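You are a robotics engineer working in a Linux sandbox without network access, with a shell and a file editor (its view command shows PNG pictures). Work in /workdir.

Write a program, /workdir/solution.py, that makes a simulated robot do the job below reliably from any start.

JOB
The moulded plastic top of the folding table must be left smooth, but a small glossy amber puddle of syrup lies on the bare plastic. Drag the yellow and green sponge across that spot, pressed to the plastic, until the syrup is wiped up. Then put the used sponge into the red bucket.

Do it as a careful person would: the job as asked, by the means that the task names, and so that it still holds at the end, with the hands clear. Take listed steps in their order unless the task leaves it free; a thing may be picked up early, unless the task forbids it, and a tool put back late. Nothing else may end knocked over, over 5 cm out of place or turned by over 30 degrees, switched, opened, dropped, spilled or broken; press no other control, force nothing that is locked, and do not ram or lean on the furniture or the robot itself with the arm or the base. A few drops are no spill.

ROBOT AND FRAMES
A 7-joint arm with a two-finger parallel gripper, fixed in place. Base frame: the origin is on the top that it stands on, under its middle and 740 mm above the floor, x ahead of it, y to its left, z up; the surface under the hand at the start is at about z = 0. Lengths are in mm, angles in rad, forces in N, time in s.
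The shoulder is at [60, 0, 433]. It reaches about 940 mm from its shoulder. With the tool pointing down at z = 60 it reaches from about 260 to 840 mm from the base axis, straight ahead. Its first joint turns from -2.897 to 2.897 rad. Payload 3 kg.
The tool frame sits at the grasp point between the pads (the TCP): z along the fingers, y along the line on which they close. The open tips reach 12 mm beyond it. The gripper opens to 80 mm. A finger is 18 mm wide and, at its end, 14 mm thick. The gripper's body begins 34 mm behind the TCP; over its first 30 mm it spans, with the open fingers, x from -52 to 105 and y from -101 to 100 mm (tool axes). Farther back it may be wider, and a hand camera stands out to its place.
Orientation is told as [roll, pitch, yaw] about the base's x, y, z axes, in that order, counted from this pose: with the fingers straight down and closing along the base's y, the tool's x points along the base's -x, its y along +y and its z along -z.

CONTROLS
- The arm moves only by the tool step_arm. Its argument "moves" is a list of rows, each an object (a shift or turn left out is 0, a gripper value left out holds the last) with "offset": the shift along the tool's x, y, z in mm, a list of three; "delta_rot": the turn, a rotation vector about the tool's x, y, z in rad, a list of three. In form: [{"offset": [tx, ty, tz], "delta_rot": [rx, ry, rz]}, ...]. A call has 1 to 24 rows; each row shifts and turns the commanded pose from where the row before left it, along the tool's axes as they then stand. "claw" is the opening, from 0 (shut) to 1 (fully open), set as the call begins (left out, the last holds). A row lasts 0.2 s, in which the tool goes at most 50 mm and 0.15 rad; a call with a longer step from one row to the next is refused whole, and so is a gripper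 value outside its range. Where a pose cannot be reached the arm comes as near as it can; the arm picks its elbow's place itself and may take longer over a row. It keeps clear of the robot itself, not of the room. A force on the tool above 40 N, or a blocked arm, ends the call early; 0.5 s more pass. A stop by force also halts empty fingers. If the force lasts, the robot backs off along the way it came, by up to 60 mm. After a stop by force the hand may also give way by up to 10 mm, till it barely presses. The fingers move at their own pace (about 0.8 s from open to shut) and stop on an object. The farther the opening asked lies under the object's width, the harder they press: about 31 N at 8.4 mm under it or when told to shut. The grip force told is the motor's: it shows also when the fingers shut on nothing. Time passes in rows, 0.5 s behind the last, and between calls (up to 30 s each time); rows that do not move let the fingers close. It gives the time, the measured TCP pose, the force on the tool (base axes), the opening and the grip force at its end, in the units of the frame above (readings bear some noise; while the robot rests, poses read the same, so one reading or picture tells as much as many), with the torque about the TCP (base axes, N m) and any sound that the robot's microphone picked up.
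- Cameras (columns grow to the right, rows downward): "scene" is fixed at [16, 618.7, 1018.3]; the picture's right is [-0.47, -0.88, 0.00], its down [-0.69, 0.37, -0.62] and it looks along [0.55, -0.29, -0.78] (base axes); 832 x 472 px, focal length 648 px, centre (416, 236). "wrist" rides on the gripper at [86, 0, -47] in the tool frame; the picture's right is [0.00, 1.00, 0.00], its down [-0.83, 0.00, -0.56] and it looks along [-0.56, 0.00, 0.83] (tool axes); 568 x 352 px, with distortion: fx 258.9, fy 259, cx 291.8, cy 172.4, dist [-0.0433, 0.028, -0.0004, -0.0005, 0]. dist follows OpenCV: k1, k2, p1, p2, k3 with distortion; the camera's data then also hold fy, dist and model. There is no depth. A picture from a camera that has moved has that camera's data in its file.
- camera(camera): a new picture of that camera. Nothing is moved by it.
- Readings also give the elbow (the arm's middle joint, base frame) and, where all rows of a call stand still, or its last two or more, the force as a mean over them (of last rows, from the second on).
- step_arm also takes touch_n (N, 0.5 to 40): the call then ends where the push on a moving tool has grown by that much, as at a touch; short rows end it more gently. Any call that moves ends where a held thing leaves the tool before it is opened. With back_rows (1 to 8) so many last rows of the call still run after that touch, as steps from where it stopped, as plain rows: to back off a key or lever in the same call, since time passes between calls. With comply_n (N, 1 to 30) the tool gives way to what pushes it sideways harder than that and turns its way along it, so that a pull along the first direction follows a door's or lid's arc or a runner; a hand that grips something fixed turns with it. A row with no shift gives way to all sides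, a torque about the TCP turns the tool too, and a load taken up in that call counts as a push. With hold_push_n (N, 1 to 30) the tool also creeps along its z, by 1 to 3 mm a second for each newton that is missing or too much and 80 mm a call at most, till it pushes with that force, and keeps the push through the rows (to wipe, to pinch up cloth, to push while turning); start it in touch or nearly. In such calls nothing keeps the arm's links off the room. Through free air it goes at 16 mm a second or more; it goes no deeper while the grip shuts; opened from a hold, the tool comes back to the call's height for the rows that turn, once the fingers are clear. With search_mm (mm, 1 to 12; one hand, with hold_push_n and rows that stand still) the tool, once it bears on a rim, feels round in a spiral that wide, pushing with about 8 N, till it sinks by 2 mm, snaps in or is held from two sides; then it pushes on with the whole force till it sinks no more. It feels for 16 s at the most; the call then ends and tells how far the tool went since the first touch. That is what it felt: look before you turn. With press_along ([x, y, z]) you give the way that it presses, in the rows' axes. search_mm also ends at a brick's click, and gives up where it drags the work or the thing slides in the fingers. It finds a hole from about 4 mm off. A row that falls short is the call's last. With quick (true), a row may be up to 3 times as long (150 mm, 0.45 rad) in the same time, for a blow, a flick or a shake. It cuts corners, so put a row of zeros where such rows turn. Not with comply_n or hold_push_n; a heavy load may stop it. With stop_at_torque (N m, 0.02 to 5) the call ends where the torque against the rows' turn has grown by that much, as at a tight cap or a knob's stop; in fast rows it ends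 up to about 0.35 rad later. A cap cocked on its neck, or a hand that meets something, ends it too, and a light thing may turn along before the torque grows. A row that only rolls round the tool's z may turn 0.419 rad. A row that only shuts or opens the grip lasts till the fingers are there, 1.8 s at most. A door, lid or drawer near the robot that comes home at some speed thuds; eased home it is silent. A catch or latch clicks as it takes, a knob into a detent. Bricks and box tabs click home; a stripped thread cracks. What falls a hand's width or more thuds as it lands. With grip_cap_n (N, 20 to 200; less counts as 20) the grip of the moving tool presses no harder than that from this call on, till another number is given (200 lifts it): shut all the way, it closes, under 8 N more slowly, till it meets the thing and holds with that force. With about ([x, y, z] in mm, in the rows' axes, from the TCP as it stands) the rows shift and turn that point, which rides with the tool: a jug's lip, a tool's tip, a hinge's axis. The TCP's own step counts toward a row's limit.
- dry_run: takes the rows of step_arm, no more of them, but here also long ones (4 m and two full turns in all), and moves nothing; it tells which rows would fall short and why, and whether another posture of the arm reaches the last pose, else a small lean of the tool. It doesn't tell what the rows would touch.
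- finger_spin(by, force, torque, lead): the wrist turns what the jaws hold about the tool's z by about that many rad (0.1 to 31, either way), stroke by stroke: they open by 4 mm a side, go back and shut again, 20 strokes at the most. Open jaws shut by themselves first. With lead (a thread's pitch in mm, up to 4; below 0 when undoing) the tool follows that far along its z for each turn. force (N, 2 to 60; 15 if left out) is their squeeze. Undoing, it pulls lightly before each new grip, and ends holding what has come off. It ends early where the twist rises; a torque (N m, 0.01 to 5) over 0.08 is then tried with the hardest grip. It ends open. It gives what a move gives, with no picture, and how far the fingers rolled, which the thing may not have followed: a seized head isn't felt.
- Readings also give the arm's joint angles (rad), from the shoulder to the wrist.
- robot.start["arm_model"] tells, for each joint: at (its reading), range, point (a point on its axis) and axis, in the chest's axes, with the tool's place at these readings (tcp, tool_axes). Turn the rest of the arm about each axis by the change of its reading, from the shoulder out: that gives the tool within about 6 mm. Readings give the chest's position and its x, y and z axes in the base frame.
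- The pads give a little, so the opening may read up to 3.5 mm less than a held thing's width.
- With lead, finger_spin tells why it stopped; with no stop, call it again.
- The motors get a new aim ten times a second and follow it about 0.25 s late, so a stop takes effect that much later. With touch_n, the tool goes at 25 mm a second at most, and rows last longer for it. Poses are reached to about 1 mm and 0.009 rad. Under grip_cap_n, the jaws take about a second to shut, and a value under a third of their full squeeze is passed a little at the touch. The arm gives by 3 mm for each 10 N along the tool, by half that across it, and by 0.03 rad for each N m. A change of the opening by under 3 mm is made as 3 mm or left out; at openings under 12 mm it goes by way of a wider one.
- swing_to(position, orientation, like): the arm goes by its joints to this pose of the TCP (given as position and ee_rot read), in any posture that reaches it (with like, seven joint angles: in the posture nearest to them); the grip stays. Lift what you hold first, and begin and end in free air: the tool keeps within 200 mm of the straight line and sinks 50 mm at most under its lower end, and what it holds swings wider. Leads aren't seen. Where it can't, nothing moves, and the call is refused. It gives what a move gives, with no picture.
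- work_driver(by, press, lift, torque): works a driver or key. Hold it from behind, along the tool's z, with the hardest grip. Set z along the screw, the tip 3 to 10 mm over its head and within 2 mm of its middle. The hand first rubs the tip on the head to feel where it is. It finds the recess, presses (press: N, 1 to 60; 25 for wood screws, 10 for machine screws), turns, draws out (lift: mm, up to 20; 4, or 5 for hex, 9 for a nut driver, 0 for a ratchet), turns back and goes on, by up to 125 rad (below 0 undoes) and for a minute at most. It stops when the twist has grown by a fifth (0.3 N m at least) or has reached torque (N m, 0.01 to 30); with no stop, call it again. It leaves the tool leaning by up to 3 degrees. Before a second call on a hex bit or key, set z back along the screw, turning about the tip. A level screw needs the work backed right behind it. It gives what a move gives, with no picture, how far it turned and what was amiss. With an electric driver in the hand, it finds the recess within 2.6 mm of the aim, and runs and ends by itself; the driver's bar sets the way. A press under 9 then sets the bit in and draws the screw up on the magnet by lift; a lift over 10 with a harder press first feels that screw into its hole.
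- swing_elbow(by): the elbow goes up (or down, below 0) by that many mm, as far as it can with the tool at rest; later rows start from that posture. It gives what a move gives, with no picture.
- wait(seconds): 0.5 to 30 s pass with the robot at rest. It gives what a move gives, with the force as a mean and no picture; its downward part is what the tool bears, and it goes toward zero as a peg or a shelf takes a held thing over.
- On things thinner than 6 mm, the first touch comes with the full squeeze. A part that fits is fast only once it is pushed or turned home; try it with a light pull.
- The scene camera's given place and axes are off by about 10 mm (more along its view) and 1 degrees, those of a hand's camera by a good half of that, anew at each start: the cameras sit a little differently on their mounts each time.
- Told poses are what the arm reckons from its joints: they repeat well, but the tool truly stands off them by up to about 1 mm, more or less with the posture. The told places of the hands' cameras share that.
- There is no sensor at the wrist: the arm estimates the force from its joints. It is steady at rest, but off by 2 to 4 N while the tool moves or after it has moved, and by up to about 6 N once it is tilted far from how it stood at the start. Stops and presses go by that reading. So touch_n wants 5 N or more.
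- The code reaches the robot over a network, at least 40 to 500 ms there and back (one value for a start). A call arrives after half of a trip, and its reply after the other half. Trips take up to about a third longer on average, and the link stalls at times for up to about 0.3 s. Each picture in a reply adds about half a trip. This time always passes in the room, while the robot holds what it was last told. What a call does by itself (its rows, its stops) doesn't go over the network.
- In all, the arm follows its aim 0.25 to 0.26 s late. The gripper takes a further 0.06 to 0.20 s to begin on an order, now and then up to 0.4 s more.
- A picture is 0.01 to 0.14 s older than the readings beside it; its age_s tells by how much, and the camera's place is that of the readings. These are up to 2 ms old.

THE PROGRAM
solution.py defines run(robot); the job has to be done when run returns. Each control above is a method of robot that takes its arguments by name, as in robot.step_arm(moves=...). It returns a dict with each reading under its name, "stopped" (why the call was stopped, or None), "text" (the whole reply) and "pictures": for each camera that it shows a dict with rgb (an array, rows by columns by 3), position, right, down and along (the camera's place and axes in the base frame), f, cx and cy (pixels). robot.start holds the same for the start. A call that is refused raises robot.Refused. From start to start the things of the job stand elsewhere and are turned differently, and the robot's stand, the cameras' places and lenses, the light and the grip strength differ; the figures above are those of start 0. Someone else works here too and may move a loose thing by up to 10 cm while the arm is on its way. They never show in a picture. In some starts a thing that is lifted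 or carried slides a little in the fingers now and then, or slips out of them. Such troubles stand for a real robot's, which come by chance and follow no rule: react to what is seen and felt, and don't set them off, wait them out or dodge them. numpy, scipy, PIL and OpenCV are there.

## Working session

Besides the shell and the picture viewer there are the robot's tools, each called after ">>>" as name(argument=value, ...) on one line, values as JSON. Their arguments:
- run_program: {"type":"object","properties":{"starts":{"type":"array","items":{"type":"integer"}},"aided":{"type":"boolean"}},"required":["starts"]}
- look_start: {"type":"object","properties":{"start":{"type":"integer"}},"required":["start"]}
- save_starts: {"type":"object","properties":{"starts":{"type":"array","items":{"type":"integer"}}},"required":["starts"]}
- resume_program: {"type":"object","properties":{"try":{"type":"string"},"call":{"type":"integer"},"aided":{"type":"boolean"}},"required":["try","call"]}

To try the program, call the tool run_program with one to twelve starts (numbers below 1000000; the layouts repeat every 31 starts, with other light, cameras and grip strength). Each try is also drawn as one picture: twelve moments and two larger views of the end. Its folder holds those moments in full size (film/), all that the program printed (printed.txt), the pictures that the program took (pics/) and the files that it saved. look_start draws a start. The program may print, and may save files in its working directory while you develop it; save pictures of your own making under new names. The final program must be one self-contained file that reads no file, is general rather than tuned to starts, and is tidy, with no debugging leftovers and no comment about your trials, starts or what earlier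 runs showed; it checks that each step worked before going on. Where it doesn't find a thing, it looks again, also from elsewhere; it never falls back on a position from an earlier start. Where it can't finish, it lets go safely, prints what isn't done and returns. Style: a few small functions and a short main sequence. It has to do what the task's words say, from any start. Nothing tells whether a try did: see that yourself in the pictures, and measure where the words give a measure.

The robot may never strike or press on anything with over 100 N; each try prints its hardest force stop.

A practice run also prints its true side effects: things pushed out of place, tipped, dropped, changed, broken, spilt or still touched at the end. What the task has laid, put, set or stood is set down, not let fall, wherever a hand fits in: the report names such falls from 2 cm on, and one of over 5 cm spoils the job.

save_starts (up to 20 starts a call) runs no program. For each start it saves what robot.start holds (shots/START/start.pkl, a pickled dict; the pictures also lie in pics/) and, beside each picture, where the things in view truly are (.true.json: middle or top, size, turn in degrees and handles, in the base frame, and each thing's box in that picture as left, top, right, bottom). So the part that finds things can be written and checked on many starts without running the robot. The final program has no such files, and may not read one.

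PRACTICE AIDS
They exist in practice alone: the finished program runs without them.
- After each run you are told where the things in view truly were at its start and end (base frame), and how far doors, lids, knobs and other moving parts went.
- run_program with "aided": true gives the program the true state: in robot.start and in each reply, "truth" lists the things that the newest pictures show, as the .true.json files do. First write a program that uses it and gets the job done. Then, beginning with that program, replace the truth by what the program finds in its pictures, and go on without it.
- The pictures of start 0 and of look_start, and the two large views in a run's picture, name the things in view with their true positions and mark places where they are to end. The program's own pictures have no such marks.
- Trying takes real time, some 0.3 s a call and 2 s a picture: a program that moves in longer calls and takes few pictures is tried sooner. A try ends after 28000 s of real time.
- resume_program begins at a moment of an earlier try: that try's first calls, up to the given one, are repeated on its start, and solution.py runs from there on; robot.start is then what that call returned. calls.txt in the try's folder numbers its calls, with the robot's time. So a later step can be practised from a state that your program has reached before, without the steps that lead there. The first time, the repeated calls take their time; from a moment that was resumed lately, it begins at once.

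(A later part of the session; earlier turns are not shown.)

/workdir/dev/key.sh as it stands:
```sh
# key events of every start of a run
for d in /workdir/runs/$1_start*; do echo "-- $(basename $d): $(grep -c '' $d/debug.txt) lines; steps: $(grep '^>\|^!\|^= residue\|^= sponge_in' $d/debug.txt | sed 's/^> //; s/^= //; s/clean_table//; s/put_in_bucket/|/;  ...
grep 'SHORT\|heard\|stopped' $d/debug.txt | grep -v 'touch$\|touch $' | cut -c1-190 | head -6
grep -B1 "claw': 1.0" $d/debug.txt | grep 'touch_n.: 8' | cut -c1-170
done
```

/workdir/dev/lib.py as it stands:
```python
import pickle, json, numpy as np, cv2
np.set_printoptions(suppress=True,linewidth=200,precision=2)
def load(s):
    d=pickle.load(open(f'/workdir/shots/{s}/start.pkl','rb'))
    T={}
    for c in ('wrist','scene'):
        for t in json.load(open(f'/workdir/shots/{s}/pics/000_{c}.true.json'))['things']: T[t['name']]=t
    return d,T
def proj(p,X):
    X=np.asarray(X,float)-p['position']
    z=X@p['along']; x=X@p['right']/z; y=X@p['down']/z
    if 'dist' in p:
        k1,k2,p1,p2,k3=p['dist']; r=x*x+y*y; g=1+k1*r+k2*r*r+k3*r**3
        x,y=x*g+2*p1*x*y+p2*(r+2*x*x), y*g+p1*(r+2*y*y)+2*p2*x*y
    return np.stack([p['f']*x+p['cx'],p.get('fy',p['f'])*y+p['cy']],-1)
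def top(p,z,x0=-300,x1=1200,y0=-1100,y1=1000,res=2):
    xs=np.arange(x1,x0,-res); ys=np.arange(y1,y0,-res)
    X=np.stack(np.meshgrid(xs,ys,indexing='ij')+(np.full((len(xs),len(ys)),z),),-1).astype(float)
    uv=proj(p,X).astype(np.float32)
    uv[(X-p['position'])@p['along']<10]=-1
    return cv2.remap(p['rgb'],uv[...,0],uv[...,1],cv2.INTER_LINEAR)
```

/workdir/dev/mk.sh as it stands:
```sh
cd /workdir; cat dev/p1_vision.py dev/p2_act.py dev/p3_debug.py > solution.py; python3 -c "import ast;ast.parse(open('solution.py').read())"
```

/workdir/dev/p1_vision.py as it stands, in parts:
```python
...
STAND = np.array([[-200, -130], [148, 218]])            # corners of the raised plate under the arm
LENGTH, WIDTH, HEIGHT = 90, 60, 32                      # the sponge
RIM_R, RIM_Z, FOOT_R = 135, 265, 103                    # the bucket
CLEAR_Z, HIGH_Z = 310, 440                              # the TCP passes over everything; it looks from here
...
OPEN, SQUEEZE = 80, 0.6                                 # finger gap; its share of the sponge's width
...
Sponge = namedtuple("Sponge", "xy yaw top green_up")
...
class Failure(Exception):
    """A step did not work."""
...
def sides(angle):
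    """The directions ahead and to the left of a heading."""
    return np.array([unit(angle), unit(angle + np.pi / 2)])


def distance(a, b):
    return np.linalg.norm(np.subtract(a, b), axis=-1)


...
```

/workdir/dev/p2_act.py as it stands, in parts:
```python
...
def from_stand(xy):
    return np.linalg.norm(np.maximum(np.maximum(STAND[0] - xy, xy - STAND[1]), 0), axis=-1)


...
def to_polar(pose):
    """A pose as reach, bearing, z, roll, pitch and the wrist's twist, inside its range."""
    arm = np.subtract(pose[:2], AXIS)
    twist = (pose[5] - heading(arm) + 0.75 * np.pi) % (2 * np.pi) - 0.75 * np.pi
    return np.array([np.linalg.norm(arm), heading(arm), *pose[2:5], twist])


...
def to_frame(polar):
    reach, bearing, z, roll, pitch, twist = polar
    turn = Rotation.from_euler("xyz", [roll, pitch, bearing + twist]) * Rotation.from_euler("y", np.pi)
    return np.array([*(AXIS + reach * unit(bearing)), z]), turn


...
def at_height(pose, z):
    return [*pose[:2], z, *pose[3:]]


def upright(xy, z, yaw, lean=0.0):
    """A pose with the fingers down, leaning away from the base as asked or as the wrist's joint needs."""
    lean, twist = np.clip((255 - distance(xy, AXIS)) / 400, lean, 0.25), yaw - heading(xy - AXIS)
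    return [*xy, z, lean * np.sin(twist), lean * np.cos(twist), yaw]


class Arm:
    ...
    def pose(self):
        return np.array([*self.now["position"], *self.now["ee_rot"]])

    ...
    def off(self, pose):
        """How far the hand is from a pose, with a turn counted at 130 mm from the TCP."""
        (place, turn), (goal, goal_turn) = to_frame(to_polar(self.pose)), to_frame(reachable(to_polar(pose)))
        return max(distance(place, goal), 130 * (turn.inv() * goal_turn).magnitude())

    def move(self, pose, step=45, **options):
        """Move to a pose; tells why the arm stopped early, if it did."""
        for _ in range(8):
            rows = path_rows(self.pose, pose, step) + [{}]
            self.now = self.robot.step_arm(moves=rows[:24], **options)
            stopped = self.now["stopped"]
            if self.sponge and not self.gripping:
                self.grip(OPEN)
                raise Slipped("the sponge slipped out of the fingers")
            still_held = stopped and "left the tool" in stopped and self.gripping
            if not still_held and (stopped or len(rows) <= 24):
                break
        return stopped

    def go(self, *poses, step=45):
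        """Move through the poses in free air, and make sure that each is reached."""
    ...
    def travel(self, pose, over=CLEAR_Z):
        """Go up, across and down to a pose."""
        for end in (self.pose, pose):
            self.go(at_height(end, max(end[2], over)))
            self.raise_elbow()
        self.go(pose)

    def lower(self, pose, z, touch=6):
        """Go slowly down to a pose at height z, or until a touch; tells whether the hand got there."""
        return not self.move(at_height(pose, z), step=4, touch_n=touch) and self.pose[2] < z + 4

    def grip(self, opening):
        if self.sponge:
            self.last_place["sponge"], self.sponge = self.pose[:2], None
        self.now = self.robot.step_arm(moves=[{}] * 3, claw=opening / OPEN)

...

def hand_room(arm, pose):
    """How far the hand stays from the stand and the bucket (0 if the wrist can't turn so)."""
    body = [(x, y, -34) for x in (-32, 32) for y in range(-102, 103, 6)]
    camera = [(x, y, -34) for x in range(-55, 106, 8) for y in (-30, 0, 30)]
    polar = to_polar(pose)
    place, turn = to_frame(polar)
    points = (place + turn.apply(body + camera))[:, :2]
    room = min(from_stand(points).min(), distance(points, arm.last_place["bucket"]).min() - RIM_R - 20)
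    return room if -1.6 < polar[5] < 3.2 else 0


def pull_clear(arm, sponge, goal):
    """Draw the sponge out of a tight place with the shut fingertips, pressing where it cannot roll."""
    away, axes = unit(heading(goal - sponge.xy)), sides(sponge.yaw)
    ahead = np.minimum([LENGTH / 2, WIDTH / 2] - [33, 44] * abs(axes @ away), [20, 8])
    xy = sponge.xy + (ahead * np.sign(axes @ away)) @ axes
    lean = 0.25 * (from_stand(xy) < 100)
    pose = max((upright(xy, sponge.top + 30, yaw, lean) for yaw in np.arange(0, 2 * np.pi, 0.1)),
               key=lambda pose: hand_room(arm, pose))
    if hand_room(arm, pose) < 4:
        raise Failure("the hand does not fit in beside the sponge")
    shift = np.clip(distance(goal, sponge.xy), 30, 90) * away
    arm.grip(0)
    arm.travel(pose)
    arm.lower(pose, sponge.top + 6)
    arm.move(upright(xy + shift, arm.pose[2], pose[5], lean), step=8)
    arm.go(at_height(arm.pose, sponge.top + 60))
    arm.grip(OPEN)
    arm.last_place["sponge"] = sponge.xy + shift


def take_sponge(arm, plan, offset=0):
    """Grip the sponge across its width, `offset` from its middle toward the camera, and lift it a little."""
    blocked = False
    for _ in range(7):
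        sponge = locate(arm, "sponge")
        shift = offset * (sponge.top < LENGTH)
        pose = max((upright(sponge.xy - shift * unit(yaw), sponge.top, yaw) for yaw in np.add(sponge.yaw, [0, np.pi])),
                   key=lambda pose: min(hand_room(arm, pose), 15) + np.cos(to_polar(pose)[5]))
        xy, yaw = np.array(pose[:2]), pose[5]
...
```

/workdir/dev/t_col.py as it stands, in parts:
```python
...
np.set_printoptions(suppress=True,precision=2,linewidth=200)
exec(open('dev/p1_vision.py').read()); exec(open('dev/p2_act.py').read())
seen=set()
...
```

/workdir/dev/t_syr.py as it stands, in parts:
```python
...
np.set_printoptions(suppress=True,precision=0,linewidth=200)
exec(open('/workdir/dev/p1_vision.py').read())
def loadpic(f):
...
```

>>> run_program(starts=[34,65,39,75,89,84], aided=true)

```text
start 34: the program ran to its end; ended at 272 s after 150 calls; force stops 0; side effects: none; picture: runs/018_start34/film.png
truly, at the start (base frame, mm): sponge middle [175.0, 260.0, 16.0]; bucket middle [659.0, 709.0, 133.0], turned 43.0 degrees
truly, at the end (base frame, mm): sponge middle [651.0, 689.0, 20.0]; bucket middle [659.0, 704.0, 133.0], turned 39.0 degrees; bucket handle middle [743.0, 601.0, 238.0], turned to 93.0 degrees (shut 93.0, open -93.0)
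truly, parts that move: bucket handle turns from 93 (shut) to -93 (open) degrees: 93 at the start, 93 to 93 on the way, 93 at the end

start 65: the program ran to its end; ended at 119 s after 58 calls; force stops 0; side effects: none; picture: runs/018_start65/film.png
truly, at the start (base frame, mm): sponge middle [175.0, 260.0, 16.0]; bucket middle [659.0, 709.0, 133.0], turned 43.0 degrees
truly, at the end (base frame, mm): sponge middle [371.0, 210.0, 16.0]; bucket middle [659.0, 709.0, 133.0], turned 43.0 degrees; detergent pod middle [254.0, 25.0, 14.0], turned -136.0 degrees; detergent pod middle [294.0, -13.0, 14.0], turned -133.0 degrees; pod tub middle [255.0, -14.0, 23.0], turned -135.0 degrees; dish towel middle [538.0, 35.0, 1.0], its own corners [[497.0, 298.0, 1.0], [284.0, 88.0, 1.0], [576.0, -217.0, 1.0], [791.0, -7.0, 1.0]], 100% lying open; detergent bottle middle [382.0, -113.0, 89.0], turned -135.0 degrees; detergent pod middle [215.0, -14.0, 14.0], turned -133.0 degrees; detergent pod middle [255.0, -54.0, 14.0], turned -138.0 degrees
truly, parts that move: bucket handle turns from 93 (shut) to -93 (open) degrees: 93 at the start, 93 to 93 on the way, 93 at the end
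Not done: wiping up the syrup and putting the sponge away (the sponge does not lie on its soft side).

start 39: the program ran to its end; ended at 220 s after 128 calls; force stops 0; side effects: none; picture: runs/018_start39/film.png
truly, at the start (base frame, mm): sponge middle [181.0, -192.0, 16.0]; bucket middle [677.0, -675.0, 133.0], turned 51.0 degrees
truly, at the end (base frame, mm): sponge middle [660.0, -662.0, 20.0]; bucket middle [673.0, -673.0, 133.0], turned 52.0 degrees; bucket handle middle [778.0, -755.0, 238.0], turned to 93.0 degrees (shut 93.0, open -93.0)
truly, parts that move: bucket handle turns from 93 (shut) to -93 (open) degrees: 93 at the start, 93 to 93 on the way, 93 at the end

start 75: the program ran to its end; ended at 216 s after 114 calls; force stops 0; side effects: none; picture: runs/018_start75/film.png
truly, at the start (base frame, mm): sponge middle [215.0, 177.0, 16.0]; bucket middle [651.0, 648.0, 133.0], turned -51.0 degrees
truly, at the end (base frame, mm): sponge middle [639.0, 624.0, 20.0]; bucket middle [651.0, 637.0, 133.0], turned -59.0 degrees; bucket handle middle [537.0, 568.0, 238.0], turned to 93.0 degrees (shut 93.0, open -93.0)
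truly, parts that move: bucket handle turns from 93 (shut) to -93 (open) degrees: 93 at the start, 93 to 93 on the way, 93 at the end

start 89: the program ran to its end; ended at 205 s after 107 calls; force stops 0; side effects: none; picture: runs/018_start89/film.png
truly, at the start (base frame, mm): sponge middle [272.0, -21.0, 16.0]; bucket middle [945.0, 26.0, 133.0], turned -179.0 degrees
truly, at the end (base frame, mm): sponge middle [926.0, 16.0, 20.0]; bucket middle [943.0, 16.0, 133.0], turned 175.0 degrees; bucket handle middle [956.0, 148.0, 238.0], turned to 93.0 degrees (shut 93.0, open -93.0)
truly, parts that move: bucket handle turns from 93 (shut) to -93 (open) degrees: 93 at the start, 93 to 93 on the way, 93 at the end

start 84: the program ran to its end; ended at 194 s after 106 calls; force stops 0; side effects: none; picture: runs/018_start84/film.png
truly, at the start (base frame, mm): sponge middle [279.0, 0.0, 16.0]; bucket middle [971.0, 1.0, 133.0], turned -177.0 degrees
truly, at the end (base frame, mm): sponge middle [951.0, -7.0, 20.0]; bucket middle [968.0, -7.0, 133.0], turned 175.0 degrees; bucket handle middle [980.0, 125.0, 238.0], turned to 93.0 degrees (shut 93.0, open -93.0)
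truly, parts that move: bucket handle turns from 93 (shut) to -93 (open) degrees: 93 at the start, 93 to 93 on the way, 93 at the end
```

```bash
cd /workdir && sh dev/key.sh 018; grep -n "" runs/018_start65/debug.txt | sed -n '33,100p' | sed 's/ buc \[[^]]*245.0\]//' | cut -c1-190
```

```text
-- 018_start34: 192 lines; steps:  take pull_clear pull_clear pull_clear wipe lay residue 0 | slide take lower_into sponge_in True | slide 
  #67 t120 3r {'claw': 0.45} [316 222  28] [0.0, 0.0, 2.11] F [-1 -1  3] g38/8 q [ 0.1  2.4 -1.8  0.1] e620  stopped in row 3: the held thing left the tool
  #133 t243 3r {'touch_n': 8} [466 463  56] [-0.0, 0.42, 0.85] F [ 0 -1  0] g37/6 q [ 0.1  1.4 -0.1  0.1] e526  
-- 018_start39: 164 lines; steps:  take pull_clear wipe lay residue 0 | slide take lower_into sponge_in True | slide 
  #45 t71 3r {'claw': 0.45} [ 202 -275   28] [0.0, 0.0, -0.03] F [1 0 2] g34/8 q [ 0.2  2.5 -2.   0.6] e621  stopped in row 1: the held thing left the tool
  #98 t163 3r {'claw': 0.45} [ 194 -296   28] [-0.0, -0.01, -0.66] F [0 0 2] g38/6 q [-0.3  2.7 -0.7  0.2] e618  stopped in row 3: the held thing left the tool
  #99 t164 3r  [ 194 -295   49] [-0.0, 0.0, -0.66] F [-1  0 -1] g38/6 q [-0.3  2.7 -0.8  0.2] e641  stopped in row 3: the held thing left the tool
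  #100 t165 2r  [ 194 -295   49] [-0.0, -0.0, -0.66] F [-1 -1 -1] g38/6 q [-0.3  2.7 -0.8  0.2] e641  stopped in row 2: the held thing left the tool
  #101 t166 2r  [ 193 -295   49] [-0.0, 0.0, -0.66] F [-1  0 -1] g38/6 q [-0.3  2.7 -0.8  0.2] e642  stopped in row 2: the held thing left the tool
  #110 t190 2r {'touch_n': 8} [ 446 -488   56] [-0.0, 0.42, -0.9] F [0 0 0] g38/7 q [ 0.4  1.4 -0.4  0.2] e509  
-- 018_start65: 82 lines; steps:  take pull_clear pull_clear !  the sponge does not lie on its soft side let_go lay 
-- 018_start75: 150 lines; steps:  take pull_clear wipe lay residue 0 | slide take lower_into sponge_in True | slide 
  #86 t158 3r {'claw': 0.45} [296 121  28] [0.0, -0.0, 0.88] F [ 0 -1  1] g37/9 q [-0.5  2.8 -0.8  0.3] e593  stopped in row 3: the held thing left the tool
  #97 t186 3r {'touch_n': 8} [499 445  56] [-0.0, 0.43, 0.79] F [ 0 -2  0] g38/6 q [ 0.2  1.4 -0.2  0.1] e513  
-- 018_start84: 140 lines; steps:  take wipe lay residue 0 | slide take lower_into sponge_in True | slide 
  #88 t161 3r {'touch_n': 8} [689 -34  56] [0.0, 0.43, -0.06] F [ 0 -2  2] g38/6 q [ 0.4  1.3 -0.4  0.2] e502  
-- 018_start89: 142 lines; steps:  take wipe lay residue 0 | slide take lower_into sponge_in True | slide 
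  #81 t146 3r {'claw': 0.45} [312  35  27] [0.0, 0.0, 0.06] F [1 2 4] g38/7 q [-0.1  2.9 -0.2  0.3] e611  stopped in row 3: the held thing left the tool
  #90 t172 2r {'touch_n': 8} [686   8  56] [0.01, 0.42, 0.01] F [-1  1  1] g37/6 q [ 0.1  1.4 -0.1  0.1] e514  
33:  #19 t32 5r  [196 324 309] [0.0, 0.35, 1.18] F [ 0 -1  1] g80/0 q [ 0.3  2.6  0.1 -0.1] e757  
34:  #20 pic[10] w spo [175.0, 260.0, 16.0] buc [659.0, 709.0, 133.0] y43.0 t0
35:= find_sponge (array([176. , 259.5]), 2.26, 32, True)
36:> pull_clear
37:  #21 t35 3r {'claw': 0.0} [196 324 310] [0.0, 0.35, 1.17] F [ 0 -1  1] g0/31 q [ 0.3  2.6  0.1 -0.1] e758  
38:  #22 t41 24r  [192 252 310] [0.14, -0.17, -2.78] F [-1 -2  1] g0/31 q [-0.2  2.9 -0.1 -2.3] e747  
39:  #23 t42 2r  [191 249 310] [0.15, -0.21, -2.69] F [-2 -2  0] g0/31 q [-0.2  2.9 -0.1 -2.4] e748  
40:  #24 t44 7r  [190 248  62] [0.15, -0.2, -2.69] F [0 0 1] g0/31 q [-0.   2.8  0.3 -2.7] e675  
41:  #25 t46 7r {'touch_n': 6} [192 249  40] [0.15, -0.2, -2.69] F [-2 -2  6] g0/31 q [ 0.   2.8  0.3 -2.7] e654  
42:  #26 t50 13r  [278 225  38] [0.09, -0.23, -2.68] F [ 2 -2  1] g0/31 q [-0.   2.7  0.2 -3. ] e651  
43:  #27 t51 3r  [278 224  92] [0.09, -0.23, -2.68] F [ 0 -1  0] g0/31 q [-0.1  2.8  0.2 -2.9] e696  
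44:  #28 t54 3r {'claw': 1.0} [278 224  92] [0.09, -0.23, -2.68] F [ 0 -1  0] g80/0 q [-0.1  2.8  0.2 -2.9] e696  
45:  #29 t56 6r  [278 225 310] [0.09, -0.23, -2.68] F [ 0 -1  0] g80/0 q [-0.2  2.8 -0.1 -2.7] e754  
46:  #30 t61 24r  [290 265 310] [0.01, 0.29, 1.17] F [ 0 -1  1] g80/0 q [ 0.3  2.6  0.  -0.3] e758  
47:  #31 t63 4r  [293 270 310] [0.0, 0.35, 0.86] F [ 1 -1  2] g80/0 q [ 0.3  2.6  0.1 -0.1] e757  
48:  #32 pic[11] w spo [225.0, 265.0, 33.0] buc [659.0, 709.0, 133.0] y43.0 t0
49:= find_sponge (array([226., 265.]), 1.91, 60, False)
50:  #33 t65 3r  [249 303 310] [0.0, 0.35, 1.01] F [-1 -1  1] g80/0 q [ 0.4  2.6  0.1 -0.1] e758  
51:  #34 pic[12] w spo [225.0, 265.0, 33.0] buc [659.0, 709.0, 133.0] y43.0 t0
52:= find_sponge (array([225.3, 264.5]), 1.92, 60, False)
53:> pull_clear
54:  #35 t68 3r {'claw': 0.0} [249 303 310] [0.0, 0.35, 1.01] F [ 0 -1  1] g0/31 q [ 0.4  2.6  0.1 -0.1] e758  
55:  #36 t73 24r  [229 245 310] [0.17, -0.19, -2.88] F [-2  0 -1] g0/31 q [-0.1  2.8 -0.  -2.4] e754  
56:  #37 t75 2r  [230 244 310] [0.16, -0.19, -2.88] F [-2 -1  2] g0/31 q [-0.1  2.8 -0.  -2.4] e753  
57:  #38 t77 6r  [229 244  91] [0.17, -0.19, -2.89] F [0 0 3] g0/31 q [-0.   2.8  0.1 -2.5] e699  
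58:  #39 t79 8r {'touch_n': 6} [230 245  67] [0.17, -0.19, -2.89] F [ 1 -1  6] g0/31 q [-0.   2.8  0.1 -2.5] e679  
59:  #40 t83 13r  [313 212  66] [0.1, -0.22, -2.88] F [0 0 0] g0/31 q [-0.   2.7  0.  -2.7] e673  
60:  #41 t84 3r  [313 211 120] [0.1, -0.22, -2.88] F [0 0 0] g0/31 q [-0.   2.7  0.  -2.7] e713  
61:  #42 t86 3r {'claw': 1.0} [313 211 120] [0.1, -0.22, -2.88] F [ 0 -1  0] g80/0 q [-0.   2.7  0.  -2.7] e713  
62:  #43 t88 6r  [313 211 310] [0.1, -0.22, -2.88] F [-1  0 -2] g80/0 q [-0.1  2.7 -0.  -2.7] e758  
63:  #44 t94 24r  [340 258 310] [0.01, 0.31, 0.95] F [ 1 -1  1] g80/0 q [ 0.4  2.5  0.  -0.2] e756  
64:  #45 t96 3r  [342 262 310] [-0.01, 0.35, 0.75] F [-1 -1  2] g80/0 q [ 0.4  2.5  0.  -0. ] e756  
65:  #46 pic[13] w spo [268.0, 247.0, 16.0] buc [659.0, 709.0, 133.0] y43.0 t0
66:= find_sponge (array([268.2, 247. ]), 0.49, 32, False)
67:  #47 t98 5r  [269 247 310] [0.0, 0.2, 0.49] F [0 0 2] g80/0 q [0.4 2.8 0.3 0.1] e751  
68:  #48 t100 7r  [269 247  83] [-0.0, 0.2, 0.49] F [ 0 -1  2] g80/0 q [ 0.2  2.7 -0.2  0.5] e686  
69:  #49 pic[14] w spo [268.0, 247.0, 16.0] buc [659.0, 709.0, 133.0] y43.0 t0
70:= find_sponge (array([265.3, 246.6]), 0.5, 32, False)
71:  #50 t102 3r  [266 248  52] [0.0, 0.01, 0.48] F [-1  0  0] g80/0 q [-0.1  2.8 -0.3  0.6] e651  
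72:  #51 t105 8r {'touch_n': 6} [266 246  27] [0.0, -0.0, 0.48] F [-1  0  3] g80/0 q [-0.1  2.7 -0.2  0.6] e624  
73:  #52 t107 3r {'claw': 0.45} [267 247  28] [0.0, -0.0, 0.48] F [-1  0  4] g38/8 q [-0.1  2.7 -0.2  0.6] e626  
74:  #53 t108 3r  [267 246  48] [0.0, -0.0, 0.49] F [-1 -1  3] g37/6 q [-0.1  2.8 -0.3  0.6] e646  
75:! clean_table the sponge does not lie on its soft side
76:> let_go
77:> lay_sponge
78:  #54 t110 4r  [371 207  49] [-0.0, 0.0, 0.86] F [-1 -1  2] g37/7 q [-0.1  2.6 -0.6  0.2] e644  
79:  #55 t111 0r {'by': 300} [371 207  49] [-0.0, 0.0, 0.86] F [-1 -1  2] g37/7 q [-0.1  2.6 -0.6  0.2] e645  
80:  #56 t114 8r {'touch_n': 6} [370 208  26] [-0.0, 0.0, 0.86] F [-1 -1  5] g38/8 q [-0.1  2.6 -0.6  0.2] e622  
81:  #57 t116 3r {'claw': 1.0} [370 208  25] [-0.0, 0.0, 0.86] F [-1 -1  1] g80/0 q [-0.1  2.6 -0.6  0.2] e622  
82:  #58 t118 8r  [370 207 308] [0.0, 0.0, 0.86] F [ 0 -1  0] g80/0 q [ 0.5  2.8  0.3 -0.5] e754  
```

View /workdir/runs/018_start65/film.png

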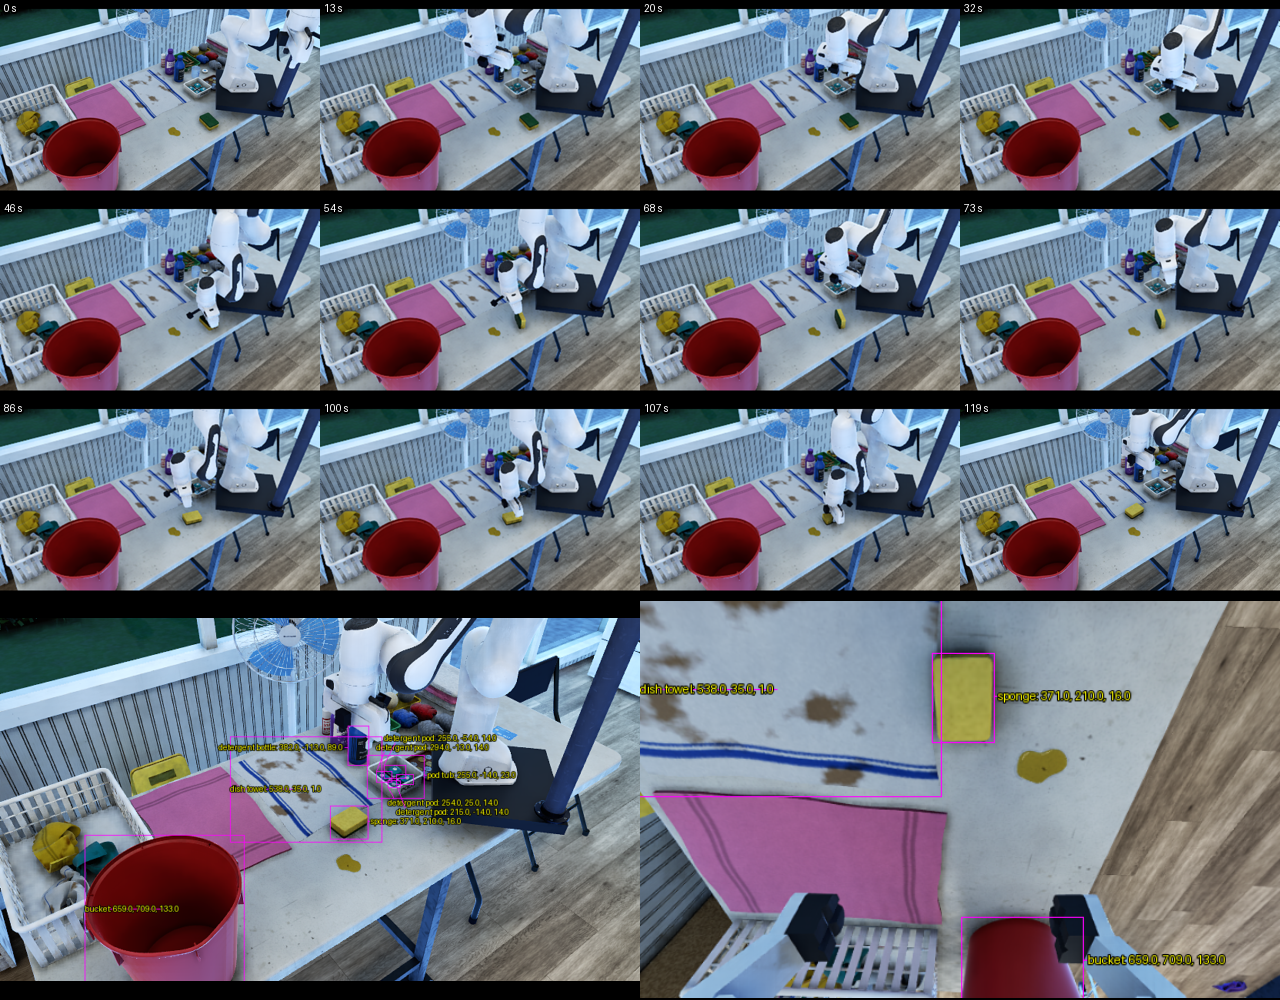

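```bash
cd /workdir && for r in 018_start34 018_start39 018_start75 015_start8 012_start8 012_start13 010_start8 010_start13 009_start3 014_start8 011_start13; do echo "== $r"; grep -v '^  File' runs/$r/debug.txt | sed 's/ buc \[.*//' | awk '/^> pull_clear/{print prev; n=0; on=1} /^= find_sponge \(/{prev=$0; if(on){print; on=0}} on&&/touch_n/{print; getline; print} ' | cut -c1-130; done
```

```text
== 018_start34
= find_sponge (array([175.9, 258.3]), 2.26, 32, True)
  #27 t40 7r {'touch_n': 6} [192 248  42] [0.14, -0.2, -2.68] F [-1 -3  2] g0/25 q [-0.   2.8  0.4 -2.8] e656  stopped in row 7: t
  #28 t43 13r  [279 224  43] [0.08, -0.24, -2.69] F [0 0 6] g0/25 q [-0.1  2.7  0.3 -3.1] e655  
= find_sponge (array([204.8, 251. ]), 2.19, 32, True)
= find_sponge (array([205. , 250.7]), 2.19, 32, True)
  #40 t67 7r {'touch_n': 6} [218 236  41] [0.18, -0.17, -2.98] F [-1  0  4] g0/24 q [-0.   2.8  0.2 -2.5] e656  stopped in row 7: 
  #41 t70 13r  [306 212  42] [0.14, -0.21, -2.99] F [-1 -1  3] g0/23 q [-0.   2.7  0.1 -2.7] e654  
= find_sponge (array([232.7, 246.7]), 2.09, 32, True)
= find_sponge (array([232.9, 246.3]), 2.09, 32, True)
  #54 t95 7r {'touch_n': 6} [244 230  42] [0.14, -0.2, -2.88] F [-1  0  4] g0/24 q [-0.   2.7  0.1 -2.6] e657  stopped in row 7: t
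  #55 t98 13r  [328 203  42] [0.09, -0.23, -2.88] F [-4  0  3] g0/24 q [-0.   2.6  0.  -2.8] e651  
= find_sponge (array([314.9, 220.1]), 2.11, 32, True)
== 018_start39
= find_sponge (array([ 179.8, -192.2]), 3.12, 32, True)
  #30 t44 7r {'touch_n': 6} [ 201 -181   40] [0.01, -0.24, 2.21] F [ 0 -1  5] g0/20 q [ 0.1  2.9  0.2 -3.3] e652  
  #31 t47 13r  [ 224 -266   40] [-0.02, -0.25, 2.2] F [-1  3  6] g0/21 q [-0.   2.7  0.1 -3.3] e653  
= find_sponge (array([ 201.8, -274.7]), 3.11, 32, True)
== 018_start75
= find_sponge (array([215.2, 175.3]), 2.82, 32, True)
  #23 t38 8r {'touch_n': 6} [224 164  42] [0.18, -0.17, 3.1] F [ 0 -2  2] g0/17 q [ 0.1  2.9  0.3 -2.6] e653  stopped in row 8: to
  #24 t41 13r  [309 134  42] [0.13, -0.22, 3.1] F [-3  0  1] g0/16 q [-0.   2.8  0.2 -2.8] e657  
= find_sponge (array([297.7, 147. ]), 2.81, 32, True)
== 015_start8
= find_sponge (array([ 180.1, -191.9]), 3.11, 32, True)
  #31 t45 8r {'touch_n': 6} [ 186 -181   42] [-0.0, 0.0, 2.0] F [ 2 -3  4] g0/30 q [ 0.  3.  0. -3.] e615 SHORT 
  #32 t48 12r  [ 208 -264   41] [0.0, -0.01, 2.0] F [1 3 4] g0/30 q [-0.   2.8 -0.1 -3. ] e640  
= find_sponge (array([ 201.1, -270.8]), 3.13, 32, True)
== 012_start8
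= find_sponge (array([ 180., -192.]), 3.12, 32, True)
  #24 t42 9r {'touch_n': 6} [ 185 -181   42] [-0.0, 0.0, 2.0] F [ 1 -3  4] g0/30 q [ 0.3  2.7 -2.4 -0.9] e637  stopped in row 9: t
  #25 t45 12r  [ 210 -264   42] [-0.0, -0.0, 2.0] F [-2  1  4] g0/31 q [-0.   2.5 -2.1 -1.2] e633  
== 012_start13
= find_sponge (array([214.6, 175.5]), 2.82, 32, True)
  #25 t38 8r {'touch_n': 6} [226 172  43] [0.0, 0.0, 3.1] F [0 1 4] g0/19 q [ 0.3  2.9  0.4 -2.7] e618  stopped in row 8: touch
  #26 t41 13r  [311 141  43] [0.0, 0.0, 3.1] F [-2  2  2] g0/19 q [ 0.1  2.9  0.3 -2.8] e638  
= find_sponge (array([298.5, 144.5]), 2.81, 32, True)
== 010_start8
= find_sponge (array([ 180. , -191.8]), 3.12, 32, True)
  #23 t44 8r {'touch_n': 6} [ 184 -207   42] [0.0, -0.01, 1.9] F [ 0 -1  4] g0/30 q [ 0.2  2.6 -2.3 -1. ] e637  stopped in row 8: 
  #24 t47 13r  [ 210 -292   41] [0.0, 0.0, 1.9] F [ 1 -2  0] g0/30 q [-0.1  2.5 -1.9 -1.3] e630  
= find_sponge (array([ 190.4, -232.1]), 0.32, 60, False)
== 010_start13
= find_sponge (array([214.6, 175.5]), 2.81, 32, True)
  #25 t42 8r {'touch_n': 6} [229 169  43] [0.01, 0.0, 3.1] F [0 1 2] g0/19 q [ 0.2  2.9  0.3 -2.6] e624  stopped in row 7: touch
  #26 t45 13r  [313 140  43] [0.0, -0.0, 3.1] F [-1  1  2] g0/19 q [ 0.1  2.9  0.2 -2.7] e639  
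= find_sponge (array([297.4, 147.2]), 2.81, 32, True)
== 009_start3
= find_sponge (array([174.6, 259.3]), 2.26, 32, True)
== 014_start8
== 011_start13grep: runs/014_start8/debug.txt: No such file or directory
grep: runs/011_start13/debug.txt: No such file or directory
```

```bash
cd /workdir && python3 - <<'EOF'
p='dev/p2_act.py'
s=open(p).read()
a=s.index('def hand_room'); b=s.index('def take_sponge')
s=s[:a]+'''def hand_room(arm, pose):
    """How far the hand stays from the stand and the bucket (0 if the wrist can't turn so)."""
    polar = to_polar(pose)
    place, turn = to_frame(polar)
    points = (place + turn.apply(HAND))[:, :2]
    room = min(from_stand(points).min(), distance(points, arm.last_place["bucket"]).min() - RIM_R - 20)
    return room if -1.6 < polar[5] < 3.2 else 0


def pull_path(arm, sponge, goal):
    """Poses that draw the sponge toward the goal, lengthwise or crosswise, pressed where it cannot roll."""
    needed = sides(sponge.yaw) @ (goal - sponge.xy)
    axes = sides(sponge.yaw) * np.sign(needed)[:, None]
    lean = 0.25 * (from_stand(sponge.xy) < 100)
    for k in np.argsort(-abs(needed)):
        start = sponge.xy + ([0, 12], [12, -17])[k] @ axes
        places = start + np.linspace(0, np.clip(abs(needed[k]), 40, 90), 5)[:, None] * axes[k]
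        paths = [[upright(xy, sponge.top + 30, yaw, lean) for xy in places] for yaw in np.arange(0, 6.3, 0.1)]
        rooms = [min(hand_room(arm, pose) for pose in path) for path in paths]
        if max(rooms) > 4:
            return paths[np.argmax(rooms)]
    raise Failure("the hand does not fit in beside the sponge")


def pull_clear(arm, sponge, goal):
    """Draw the sponge out of a tight place with the shut fingertips on its back."""
    start, *_, end = pull_path(arm, sponge, goal)
    arm.grip(0)
    arm.travel(start)
    arm.lower(start, sponge.top + 8, touch=10)
    arm.move(at_height(end, arm.pose[2]), step=8)
    arm.last_place["sponge"] = arm.pose[:2]
    arm.go(at_height(arm.pose, sponge.top + 60))
    arm.grip(OPEN)


'''+s[b:]
old=s[s.index('            still_held = stopped'):s.index('        return stopped\n')]
new='''            finished = len(rows) <= 24
            if stopped and "left the tool" in stopped and self.gripping:    # the foam has only settled
                stopped, finished = None, self.off(pose) < 3
            if stopped or finished:
                break
'''
s=s.replace(old,new)
open(p,'w').write(s)
p='dev/p1_vision.py'
s=open(p).read()
s=s.replace('''LENGTH, WIDTH, HEIGHT = 90''','''HAND = np.array([*product((-32, 32), range(-102, 103, 6), [-34]),
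                 *product(range(-55, 106, 8), range(-30, 31, 10), [-34])])     # its underside, in tool axes
LENGTH, WIDTH, HEIGHT = 90''')
s=s.replace("RIM_R, RIM_Z, FOOT_R = 135, 265, 103                    #","RIM_R, RIM_Z = 135, 265                                 #")
open(p,'w').write(s)
EOF
grep -n FOOT_R dev/*.py
cat > dev/t_room.py <<'EOF'
import sys,time; sys.path.insert(0,'dev')
from lib import load
exec(open('dev/p1_vision.py').read()); exec(open('dev/p2_act.py').read())
np.set_printoptions(suppress=True,precision=2,linewidth=200)
class A: last_place={'bucket':np.array([2000,0.])}
for c,yaw,goal in (((175,260),2.26,(366,204)),((173,257),2.24,(366,204)),((181,-192),3.11,(213,-309)),((215,176),2.82,(310,143)),((272,-21),.14,(350,0))):
    c=np.array(c,float); print('--')
    for k in range(4):
        r=[round(float(hand_room(A,upright(c,32,y))),1) for y in (yaw,yaw+np.pi)]
        print(c,r)
        if max(r)>=8: break
        t=time.time(); P=pull_path(A,Sponge(c,yaw,32,True),np.array(goal))
        print('   ',np.array(P[0]),np.array(P[-1]),np.array([hand_room(A,p) for p in P]),round(time.time()-t,2))
        c=c+np.subtract(P[-1][:2],P[0][:2])*.95
EOF
python3 dev/t_room.py
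```

```text
--
[175. 260.] [0.0, 0.0]
    [184.26 267.63  62.     0.11  -0.22   3.8 ] [241.49 198.17  62.     0.04  -0.25   3.8 ] [13.39 14.04 15.1  23.41 38.33] 0.02
[229.37 194.02] [0.0, 0.0]
    [223.88 173.94  62.     0.19  -0.16   3.1 ] [293.34 231.18  62.     0.18  -0.17   3.1 ] [27.06 44.51 61.95 79.38 96.79] 0.02
[295.36 248.39] [48.3, 0.0]
--
[173. 257.] [0.0, 0.0]
    [182.41 264.44  62.     0.12  -0.22   3.8 ] [238.24 193.86  62.     0.04  -0.25   3.8 ] [ 9.93 10.6  10.56 20.52 33.14] 0.02
[226.04 189.94] [0.0, 0.0]
    [220.15 169.98  62.     0.19  -0.16   3.1 ] [290.74 225.82  62.     0.18  -0.17   3.1 ] [23.33 41.08 58.81 76.53 94.24] 0.02
[293.1  242.98] [45.2, 0.0]
--
[ 181. -192.] [0.0, 4.5]
    [ 193.53 -175.39   62.     -0.15    0.2     4.7 ] [ 190.69 -265.34   62.     -0.11    0.22    4.7 ] [21.61 20.82 19.99 26.21 44.59] 0.02
[ 178.3  -277.46] [0.0, 44.5]
--
[215. 176.] [5.7, 0.0]
    [211.21 164.62  62.     0.19  -0.16   3.1 ] [296.59 136.17  62.     0.13  -0.21   3.1 ] [ 14.28  36.32  58.22  80.02 101.71] 0.02
[296.12 148.98] [85.5, 39.0]
--
[272. -21.] [20.0, 0.0]
```

```bash
cd /workdir && python3 - <<'EOF'
import pickle
d=pickle.load(open('shots/3/start.pkl','rb'))
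m=d['arm_model']
print([ (j['at'],j['range']) for j in (m['joints'] if 'joints' in m else m)] if not isinstance(m,dict) or 'joints' in m else m)
EOF
sed -i 's/-1.6 < polar\[5\] < 3.2/-1.6 < polar[5] < 3.4/' dev/p2_act.py; python3 dev/t_room.py; sh dev/mk.sh
```

```text
{'at': [0.2618, -0.38642, 0.03613, 2.18934, 0.01449, 1.33762, 0.29287], 'range': [[-2.86234, 2.86234], [-1.72788, 1.72788], [-2.86234, 2.86234], [0.10472, 3.03687], [-2.86234, 2.86234], [-0.57596, 3.12414], [-3.64774, 2.07694]], 'point': [[60.0, 0.0, 0.0], [60.0, 0.0, 0.0], [-55.0, -30.8, 292.7], [18.0, -8.2, 323.8], [393.7, 106.0, 315.7], [393.7, 106.0, 315.7], [478.0, 131.4, 208.7]], 'axis': [[0.0, 0.0, 1.0], [-0.2589, 0.9659, 0.0], [-0.364, -0.0975, 0.9263], [-0.291, 0.9566, -0.0136], [0.9319, 0.2802, -0.2303], [-0.2879, 0.9577, 0.0004], [0.0007, 0.0007, -1.0]], 'slides': [False, False, False, False, False, False, False], 'tcp': [478.1, 131.5, 108.7], 'tool_axes': [[-1.0, 0.0009, -0.0007], [0.0009, 1.0, 0.0007], [0.0007, 0.0007, -1.0]]}
--
[175. 260.] [0.0, 0.0]
    [184.26 267.63  62.     0.11  -0.22   3.8 ] [241.49 198.17  62.     0.04  -0.25   3.8 ] [13.39 14.04 15.1  23.41 38.33] 0.02
[229.37 194.02] [0.0, 0.0]
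    [223.88 173.94  62.     0.19  -0.16   3.1 ] [293.34 231.18  62.     0.18  -0.17   3.1 ] [27.06 44.51 61.95 79.38 96.79] 0.02
[295.36 248.39] [48.3, 0.0]
--
[173. 257.] [0.0, 0.0]
    [182.41 264.44  62.     0.12  -0.22   3.8 ] [238.24 193.86  62.     0.04  -0.25   3.8 ] [ 9.93 10.6  10.56 20.52 33.14] 0.02
[226.04 189.94] [0.0, 0.0]
    [220.15 169.98  62.     0.19  -0.16   3.1 ] [290.74 225.82  62.     0.18  -0.17   3.1 ] [23.33 41.08 58.81 76.53 94.24] 0.02
[293.1  242.98] [45.2, 0.0]
--
[ 181. -192.] [0.0, 4.5]
    [ 193.53 -175.39   62.     -0.15    0.2     4.7 ] [ 190.69 -265.34   62.     -0.11    0.22    4.7 ] [21.61 20.82 19.99 26.21 44.59] 0.02
[ 178.3  -277.46] [0.0, 44.5]
--
[215. 176.] [5.7, 0.0]
    [211.21 164.62  62.     0.19  -0.16   3.1 ] [296.59 136.17  62.     0.13  -0.21   3.1 ] [ 14.28  36.32  58.22  80.02 101.71] 0.02
[296.12 148.98] [85.5, 39.0]
--
[272. -21.] [20.0, 69.3]
```

>>> run_program(starts=[34,65,96,127,39,70,101,75,106,137], aided=true)

```text
start 34: the program ran to its end; ended at 258 s after 146 calls; force stops 0; side effects: none; picture: runs/019_start34/film.png
truly, at the start (base frame, mm): sponge middle [175.0, 260.0, 16.0]; bucket middle [659.0, 709.0, 133.0], turned 43.0 degrees
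truly, at the end (base frame, mm): sponge middle [661.0, 683.0, 20.0]; bucket middle [669.0, 697.0, 133.0], turned 41.0 degrees; bucket handle middle [755.0, 597.0, 238.0], turned to 93.0 degrees (shut 93.0, open -93.0)
truly, parts that move: bucket handle turns from 93 (shut) to -93 (open) degrees: 93 at the start, 93 to 93 on the way, 93 at the end

start 65: the program ran to its end; ended at 304 s after 143 calls; force stops 0; side effects: none; picture: runs/019_start65/film.png
truly, at the start (base frame, mm): sponge middle [175.0, 260.0, 16.0]; bucket middle [659.0, 709.0, 133.0], turned 43.0 degrees
truly, at the end (base frame, mm): sponge middle [654.0, 679.0, 20.0]; bucket middle [659.0, 694.0, 133.0], turned 43.0 degrees; bucket handle middle [750.0, 598.0, 238.0], turned to 93.0 degrees (shut 93.0, open -93.0)
truly, parts that move: bucket handle turns from 93 (shut) to -93 (open) degrees: 93 at the start, 93 to 93 on the way, 93 at the end

start 96: the program ran to its end; ended at 262 s after 146 calls; force stops 0; side effects: none; picture: runs/019_start96/film.png
truly, at the start (base frame, mm): sponge middle [175.0, 260.0, 16.0]; bucket middle [659.0, 709.0, 133.0], turned 43.0 degrees
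truly, at the end (base frame, mm): sponge middle [641.0, 685.0, 20.0]; bucket middle [650.0, 699.0, 133.0], turned 40.0 degrees; bucket handle middle [734.0, 597.0, 238.0], turned to 93.0 degrees (shut 93.0, open -93.0)
truly, parts that move: bucket handle turns from 93 (shut) to -93 (open) degrees: 93 at the start, 93 to 93 on the way, 93 at the end

start 127: the program ran to its end; ended at 241 s after 132 calls; force stops 0; side effects: none; picture: runs/019_start127/film.png
truly, at the start (base frame, mm): sponge middle [175.0, 260.0, 16.0]; bucket middle [659.0, 709.0, 133.0], turned 43.0 degrees
truly, at the end (base frame, mm): sponge middle [648.0, 693.0, 20.0]; bucket middle [657.0, 705.0, 133.0], turned 40.0 degrees; bucket handle middle [742.0, 603.0, 238.0], turned to 93.0 degrees (shut 93.0, open -93.0)
truly, parts that move: bucket handle turns from 93 (shut) to -93 (open) degrees: 93 at the start, 93 to 93 on the way, 93 at the end

start 39: the program ran to its end; ended at 202 s after 119 calls; force stops 0; side effects: none; picture: runs/019_start39/film.png
truly, at the start (base frame, mm): sponge middle [181.0, -192.0, 16.0]; bucket middle [677.0, -675.0, 133.0], turned 51.0 degrees
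truly, at the end (base frame, mm): sponge middle [661.0, -661.0, 20.0]; bucket middle [673.0, -672.0, 133.0], turned 52.0 degrees; bucket handle middle [778.0, -754.0, 238.0], turned to 93.0 degrees (shut 93.0, open -93.0)
truly, parts that move: bucket handle turns from 93 (shut) to -93 (open) degrees: 93 at the start, 93 to 93 on the way, 93 at the end

start 70: the program ran to its end; ended at 213 s after 124 calls; force stops 0; side effects: none; picture: runs/019_start70/film.png
truly, at the start (base frame, mm): sponge middle [181.0, -192.0, 16.0]; bucket middle [677.0, -675.0, 133.0], turned 51.0 degrees
truly, at the end (base frame, mm): sponge middle [658.0, -661.0, 20.0]; bucket middle [673.0, -673.0, 133.0], turned 52.0 degrees; bucket handle middle [778.0, -754.0, 238.0], turned to 93.0 degrees (shut 93.0, open -93.0)
truly, parts that move: bucket handle turns from 93 (shut) to -93 (open) degrees: 93 at the start, 93 to 93 on the way, 93 at the end

start 101: the program ran to its end; ended at 223 s after 117 calls; force stops 0; side effects: none; picture: runs/019_start101/film.png
truly, at the start (base frame, mm): sponge middle [181.0, -192.0, 16.0]; bucket middle [677.0, -675.0, 133.0], turned 51.0 degrees
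truly, at the end (base frame, mm): sponge middle [660.0, -660.0, 20.0]; bucket middle [673.0, -672.0, 133.0], turned 52.0 degrees; bucket handle middle [778.0, -753.0, 238.0], turned to 93.0 degrees (shut 93.0, open -93.0)
truly, parts that move: bucket handle turns from 93 (shut) to -93 (open) degrees: 93 at the start, 93 to 93 on the way, 93 at the end

start 75: the program ran to its end; ended at 216 s after 115 calls; force stops 0; side effects: none; picture: runs/019_start75/film.png
truly, at the start (base frame, mm): sponge middle [215.0, 177.0, 16.0]; bucket middle [651.0, 648.0, 133.0], turned -51.0 degrees
truly, at the end (base frame, mm): sponge middle [641.0, 621.0, 20.0]; bucket middle [654.0, 636.0, 133.0], turned -62.0 degrees; bucket handle middle [537.0, 573.0, 238.0], turned to 93.0 degrees (shut 93.0, open -93.0)
truly, parts that move: bucket handle turns from 93 (shut) to -93 (open) degrees: 93 at the start, 93 to 93 on the way, 93 at the end

start 106: the program ran to its end; ended at 246 s after 119 calls; force stops 0; side effects: none; picture: runs/019_start106/film.png
truly, at the start (base frame, mm): sponge middle [215.0, 177.0, 16.0]; bucket middle [651.0, 648.0, 133.0], turned -51.0 degrees
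truly, at the end (base frame, mm): sponge middle [637.0, 631.0, 20.0]; bucket middle [651.0, 642.0, 133.0], turned -58.0 degrees; bucket handle middle [538.0, 572.0, 238.0], turned to 93.0 degrees (shut 93.0, open -93.0)
truly, parts that move: bucket handle turns from 93 (shut) to -93 (open) degrees: 93 at the start, 93 to 93 on the way, 93 at the end

start 137: the program ran to its end; ended at 206 s after 112 calls; force stops 0; side effects: none; picture: runs/019_start137/film.png
truly, at the start (base frame, mm): sponge middle [215.0, 177.0, 16.0]; bucket middle [651.0, 648.0, 133.0], turned -51.0 degrees; bucket handle middle [547.0, 565.0, 238.0], turned to 93.0 degrees (shut 93.0, open -93.0)
truly, at the end (base frame, mm): sponge middle [636.0, 625.0, 20.0]; bucket middle [650.0, 638.0, 133.0], turned -59.0 degrees; bucket handle middle [536.0, 571.0, 238.0], turned to 93.0 degrees (shut 93.0, open -93.0)
truly, parts that move: bucket handle turns from 93 (shut) to -93 (open) degrees: 93 at the start, 93 to 93 on the way, 93 at the end
```

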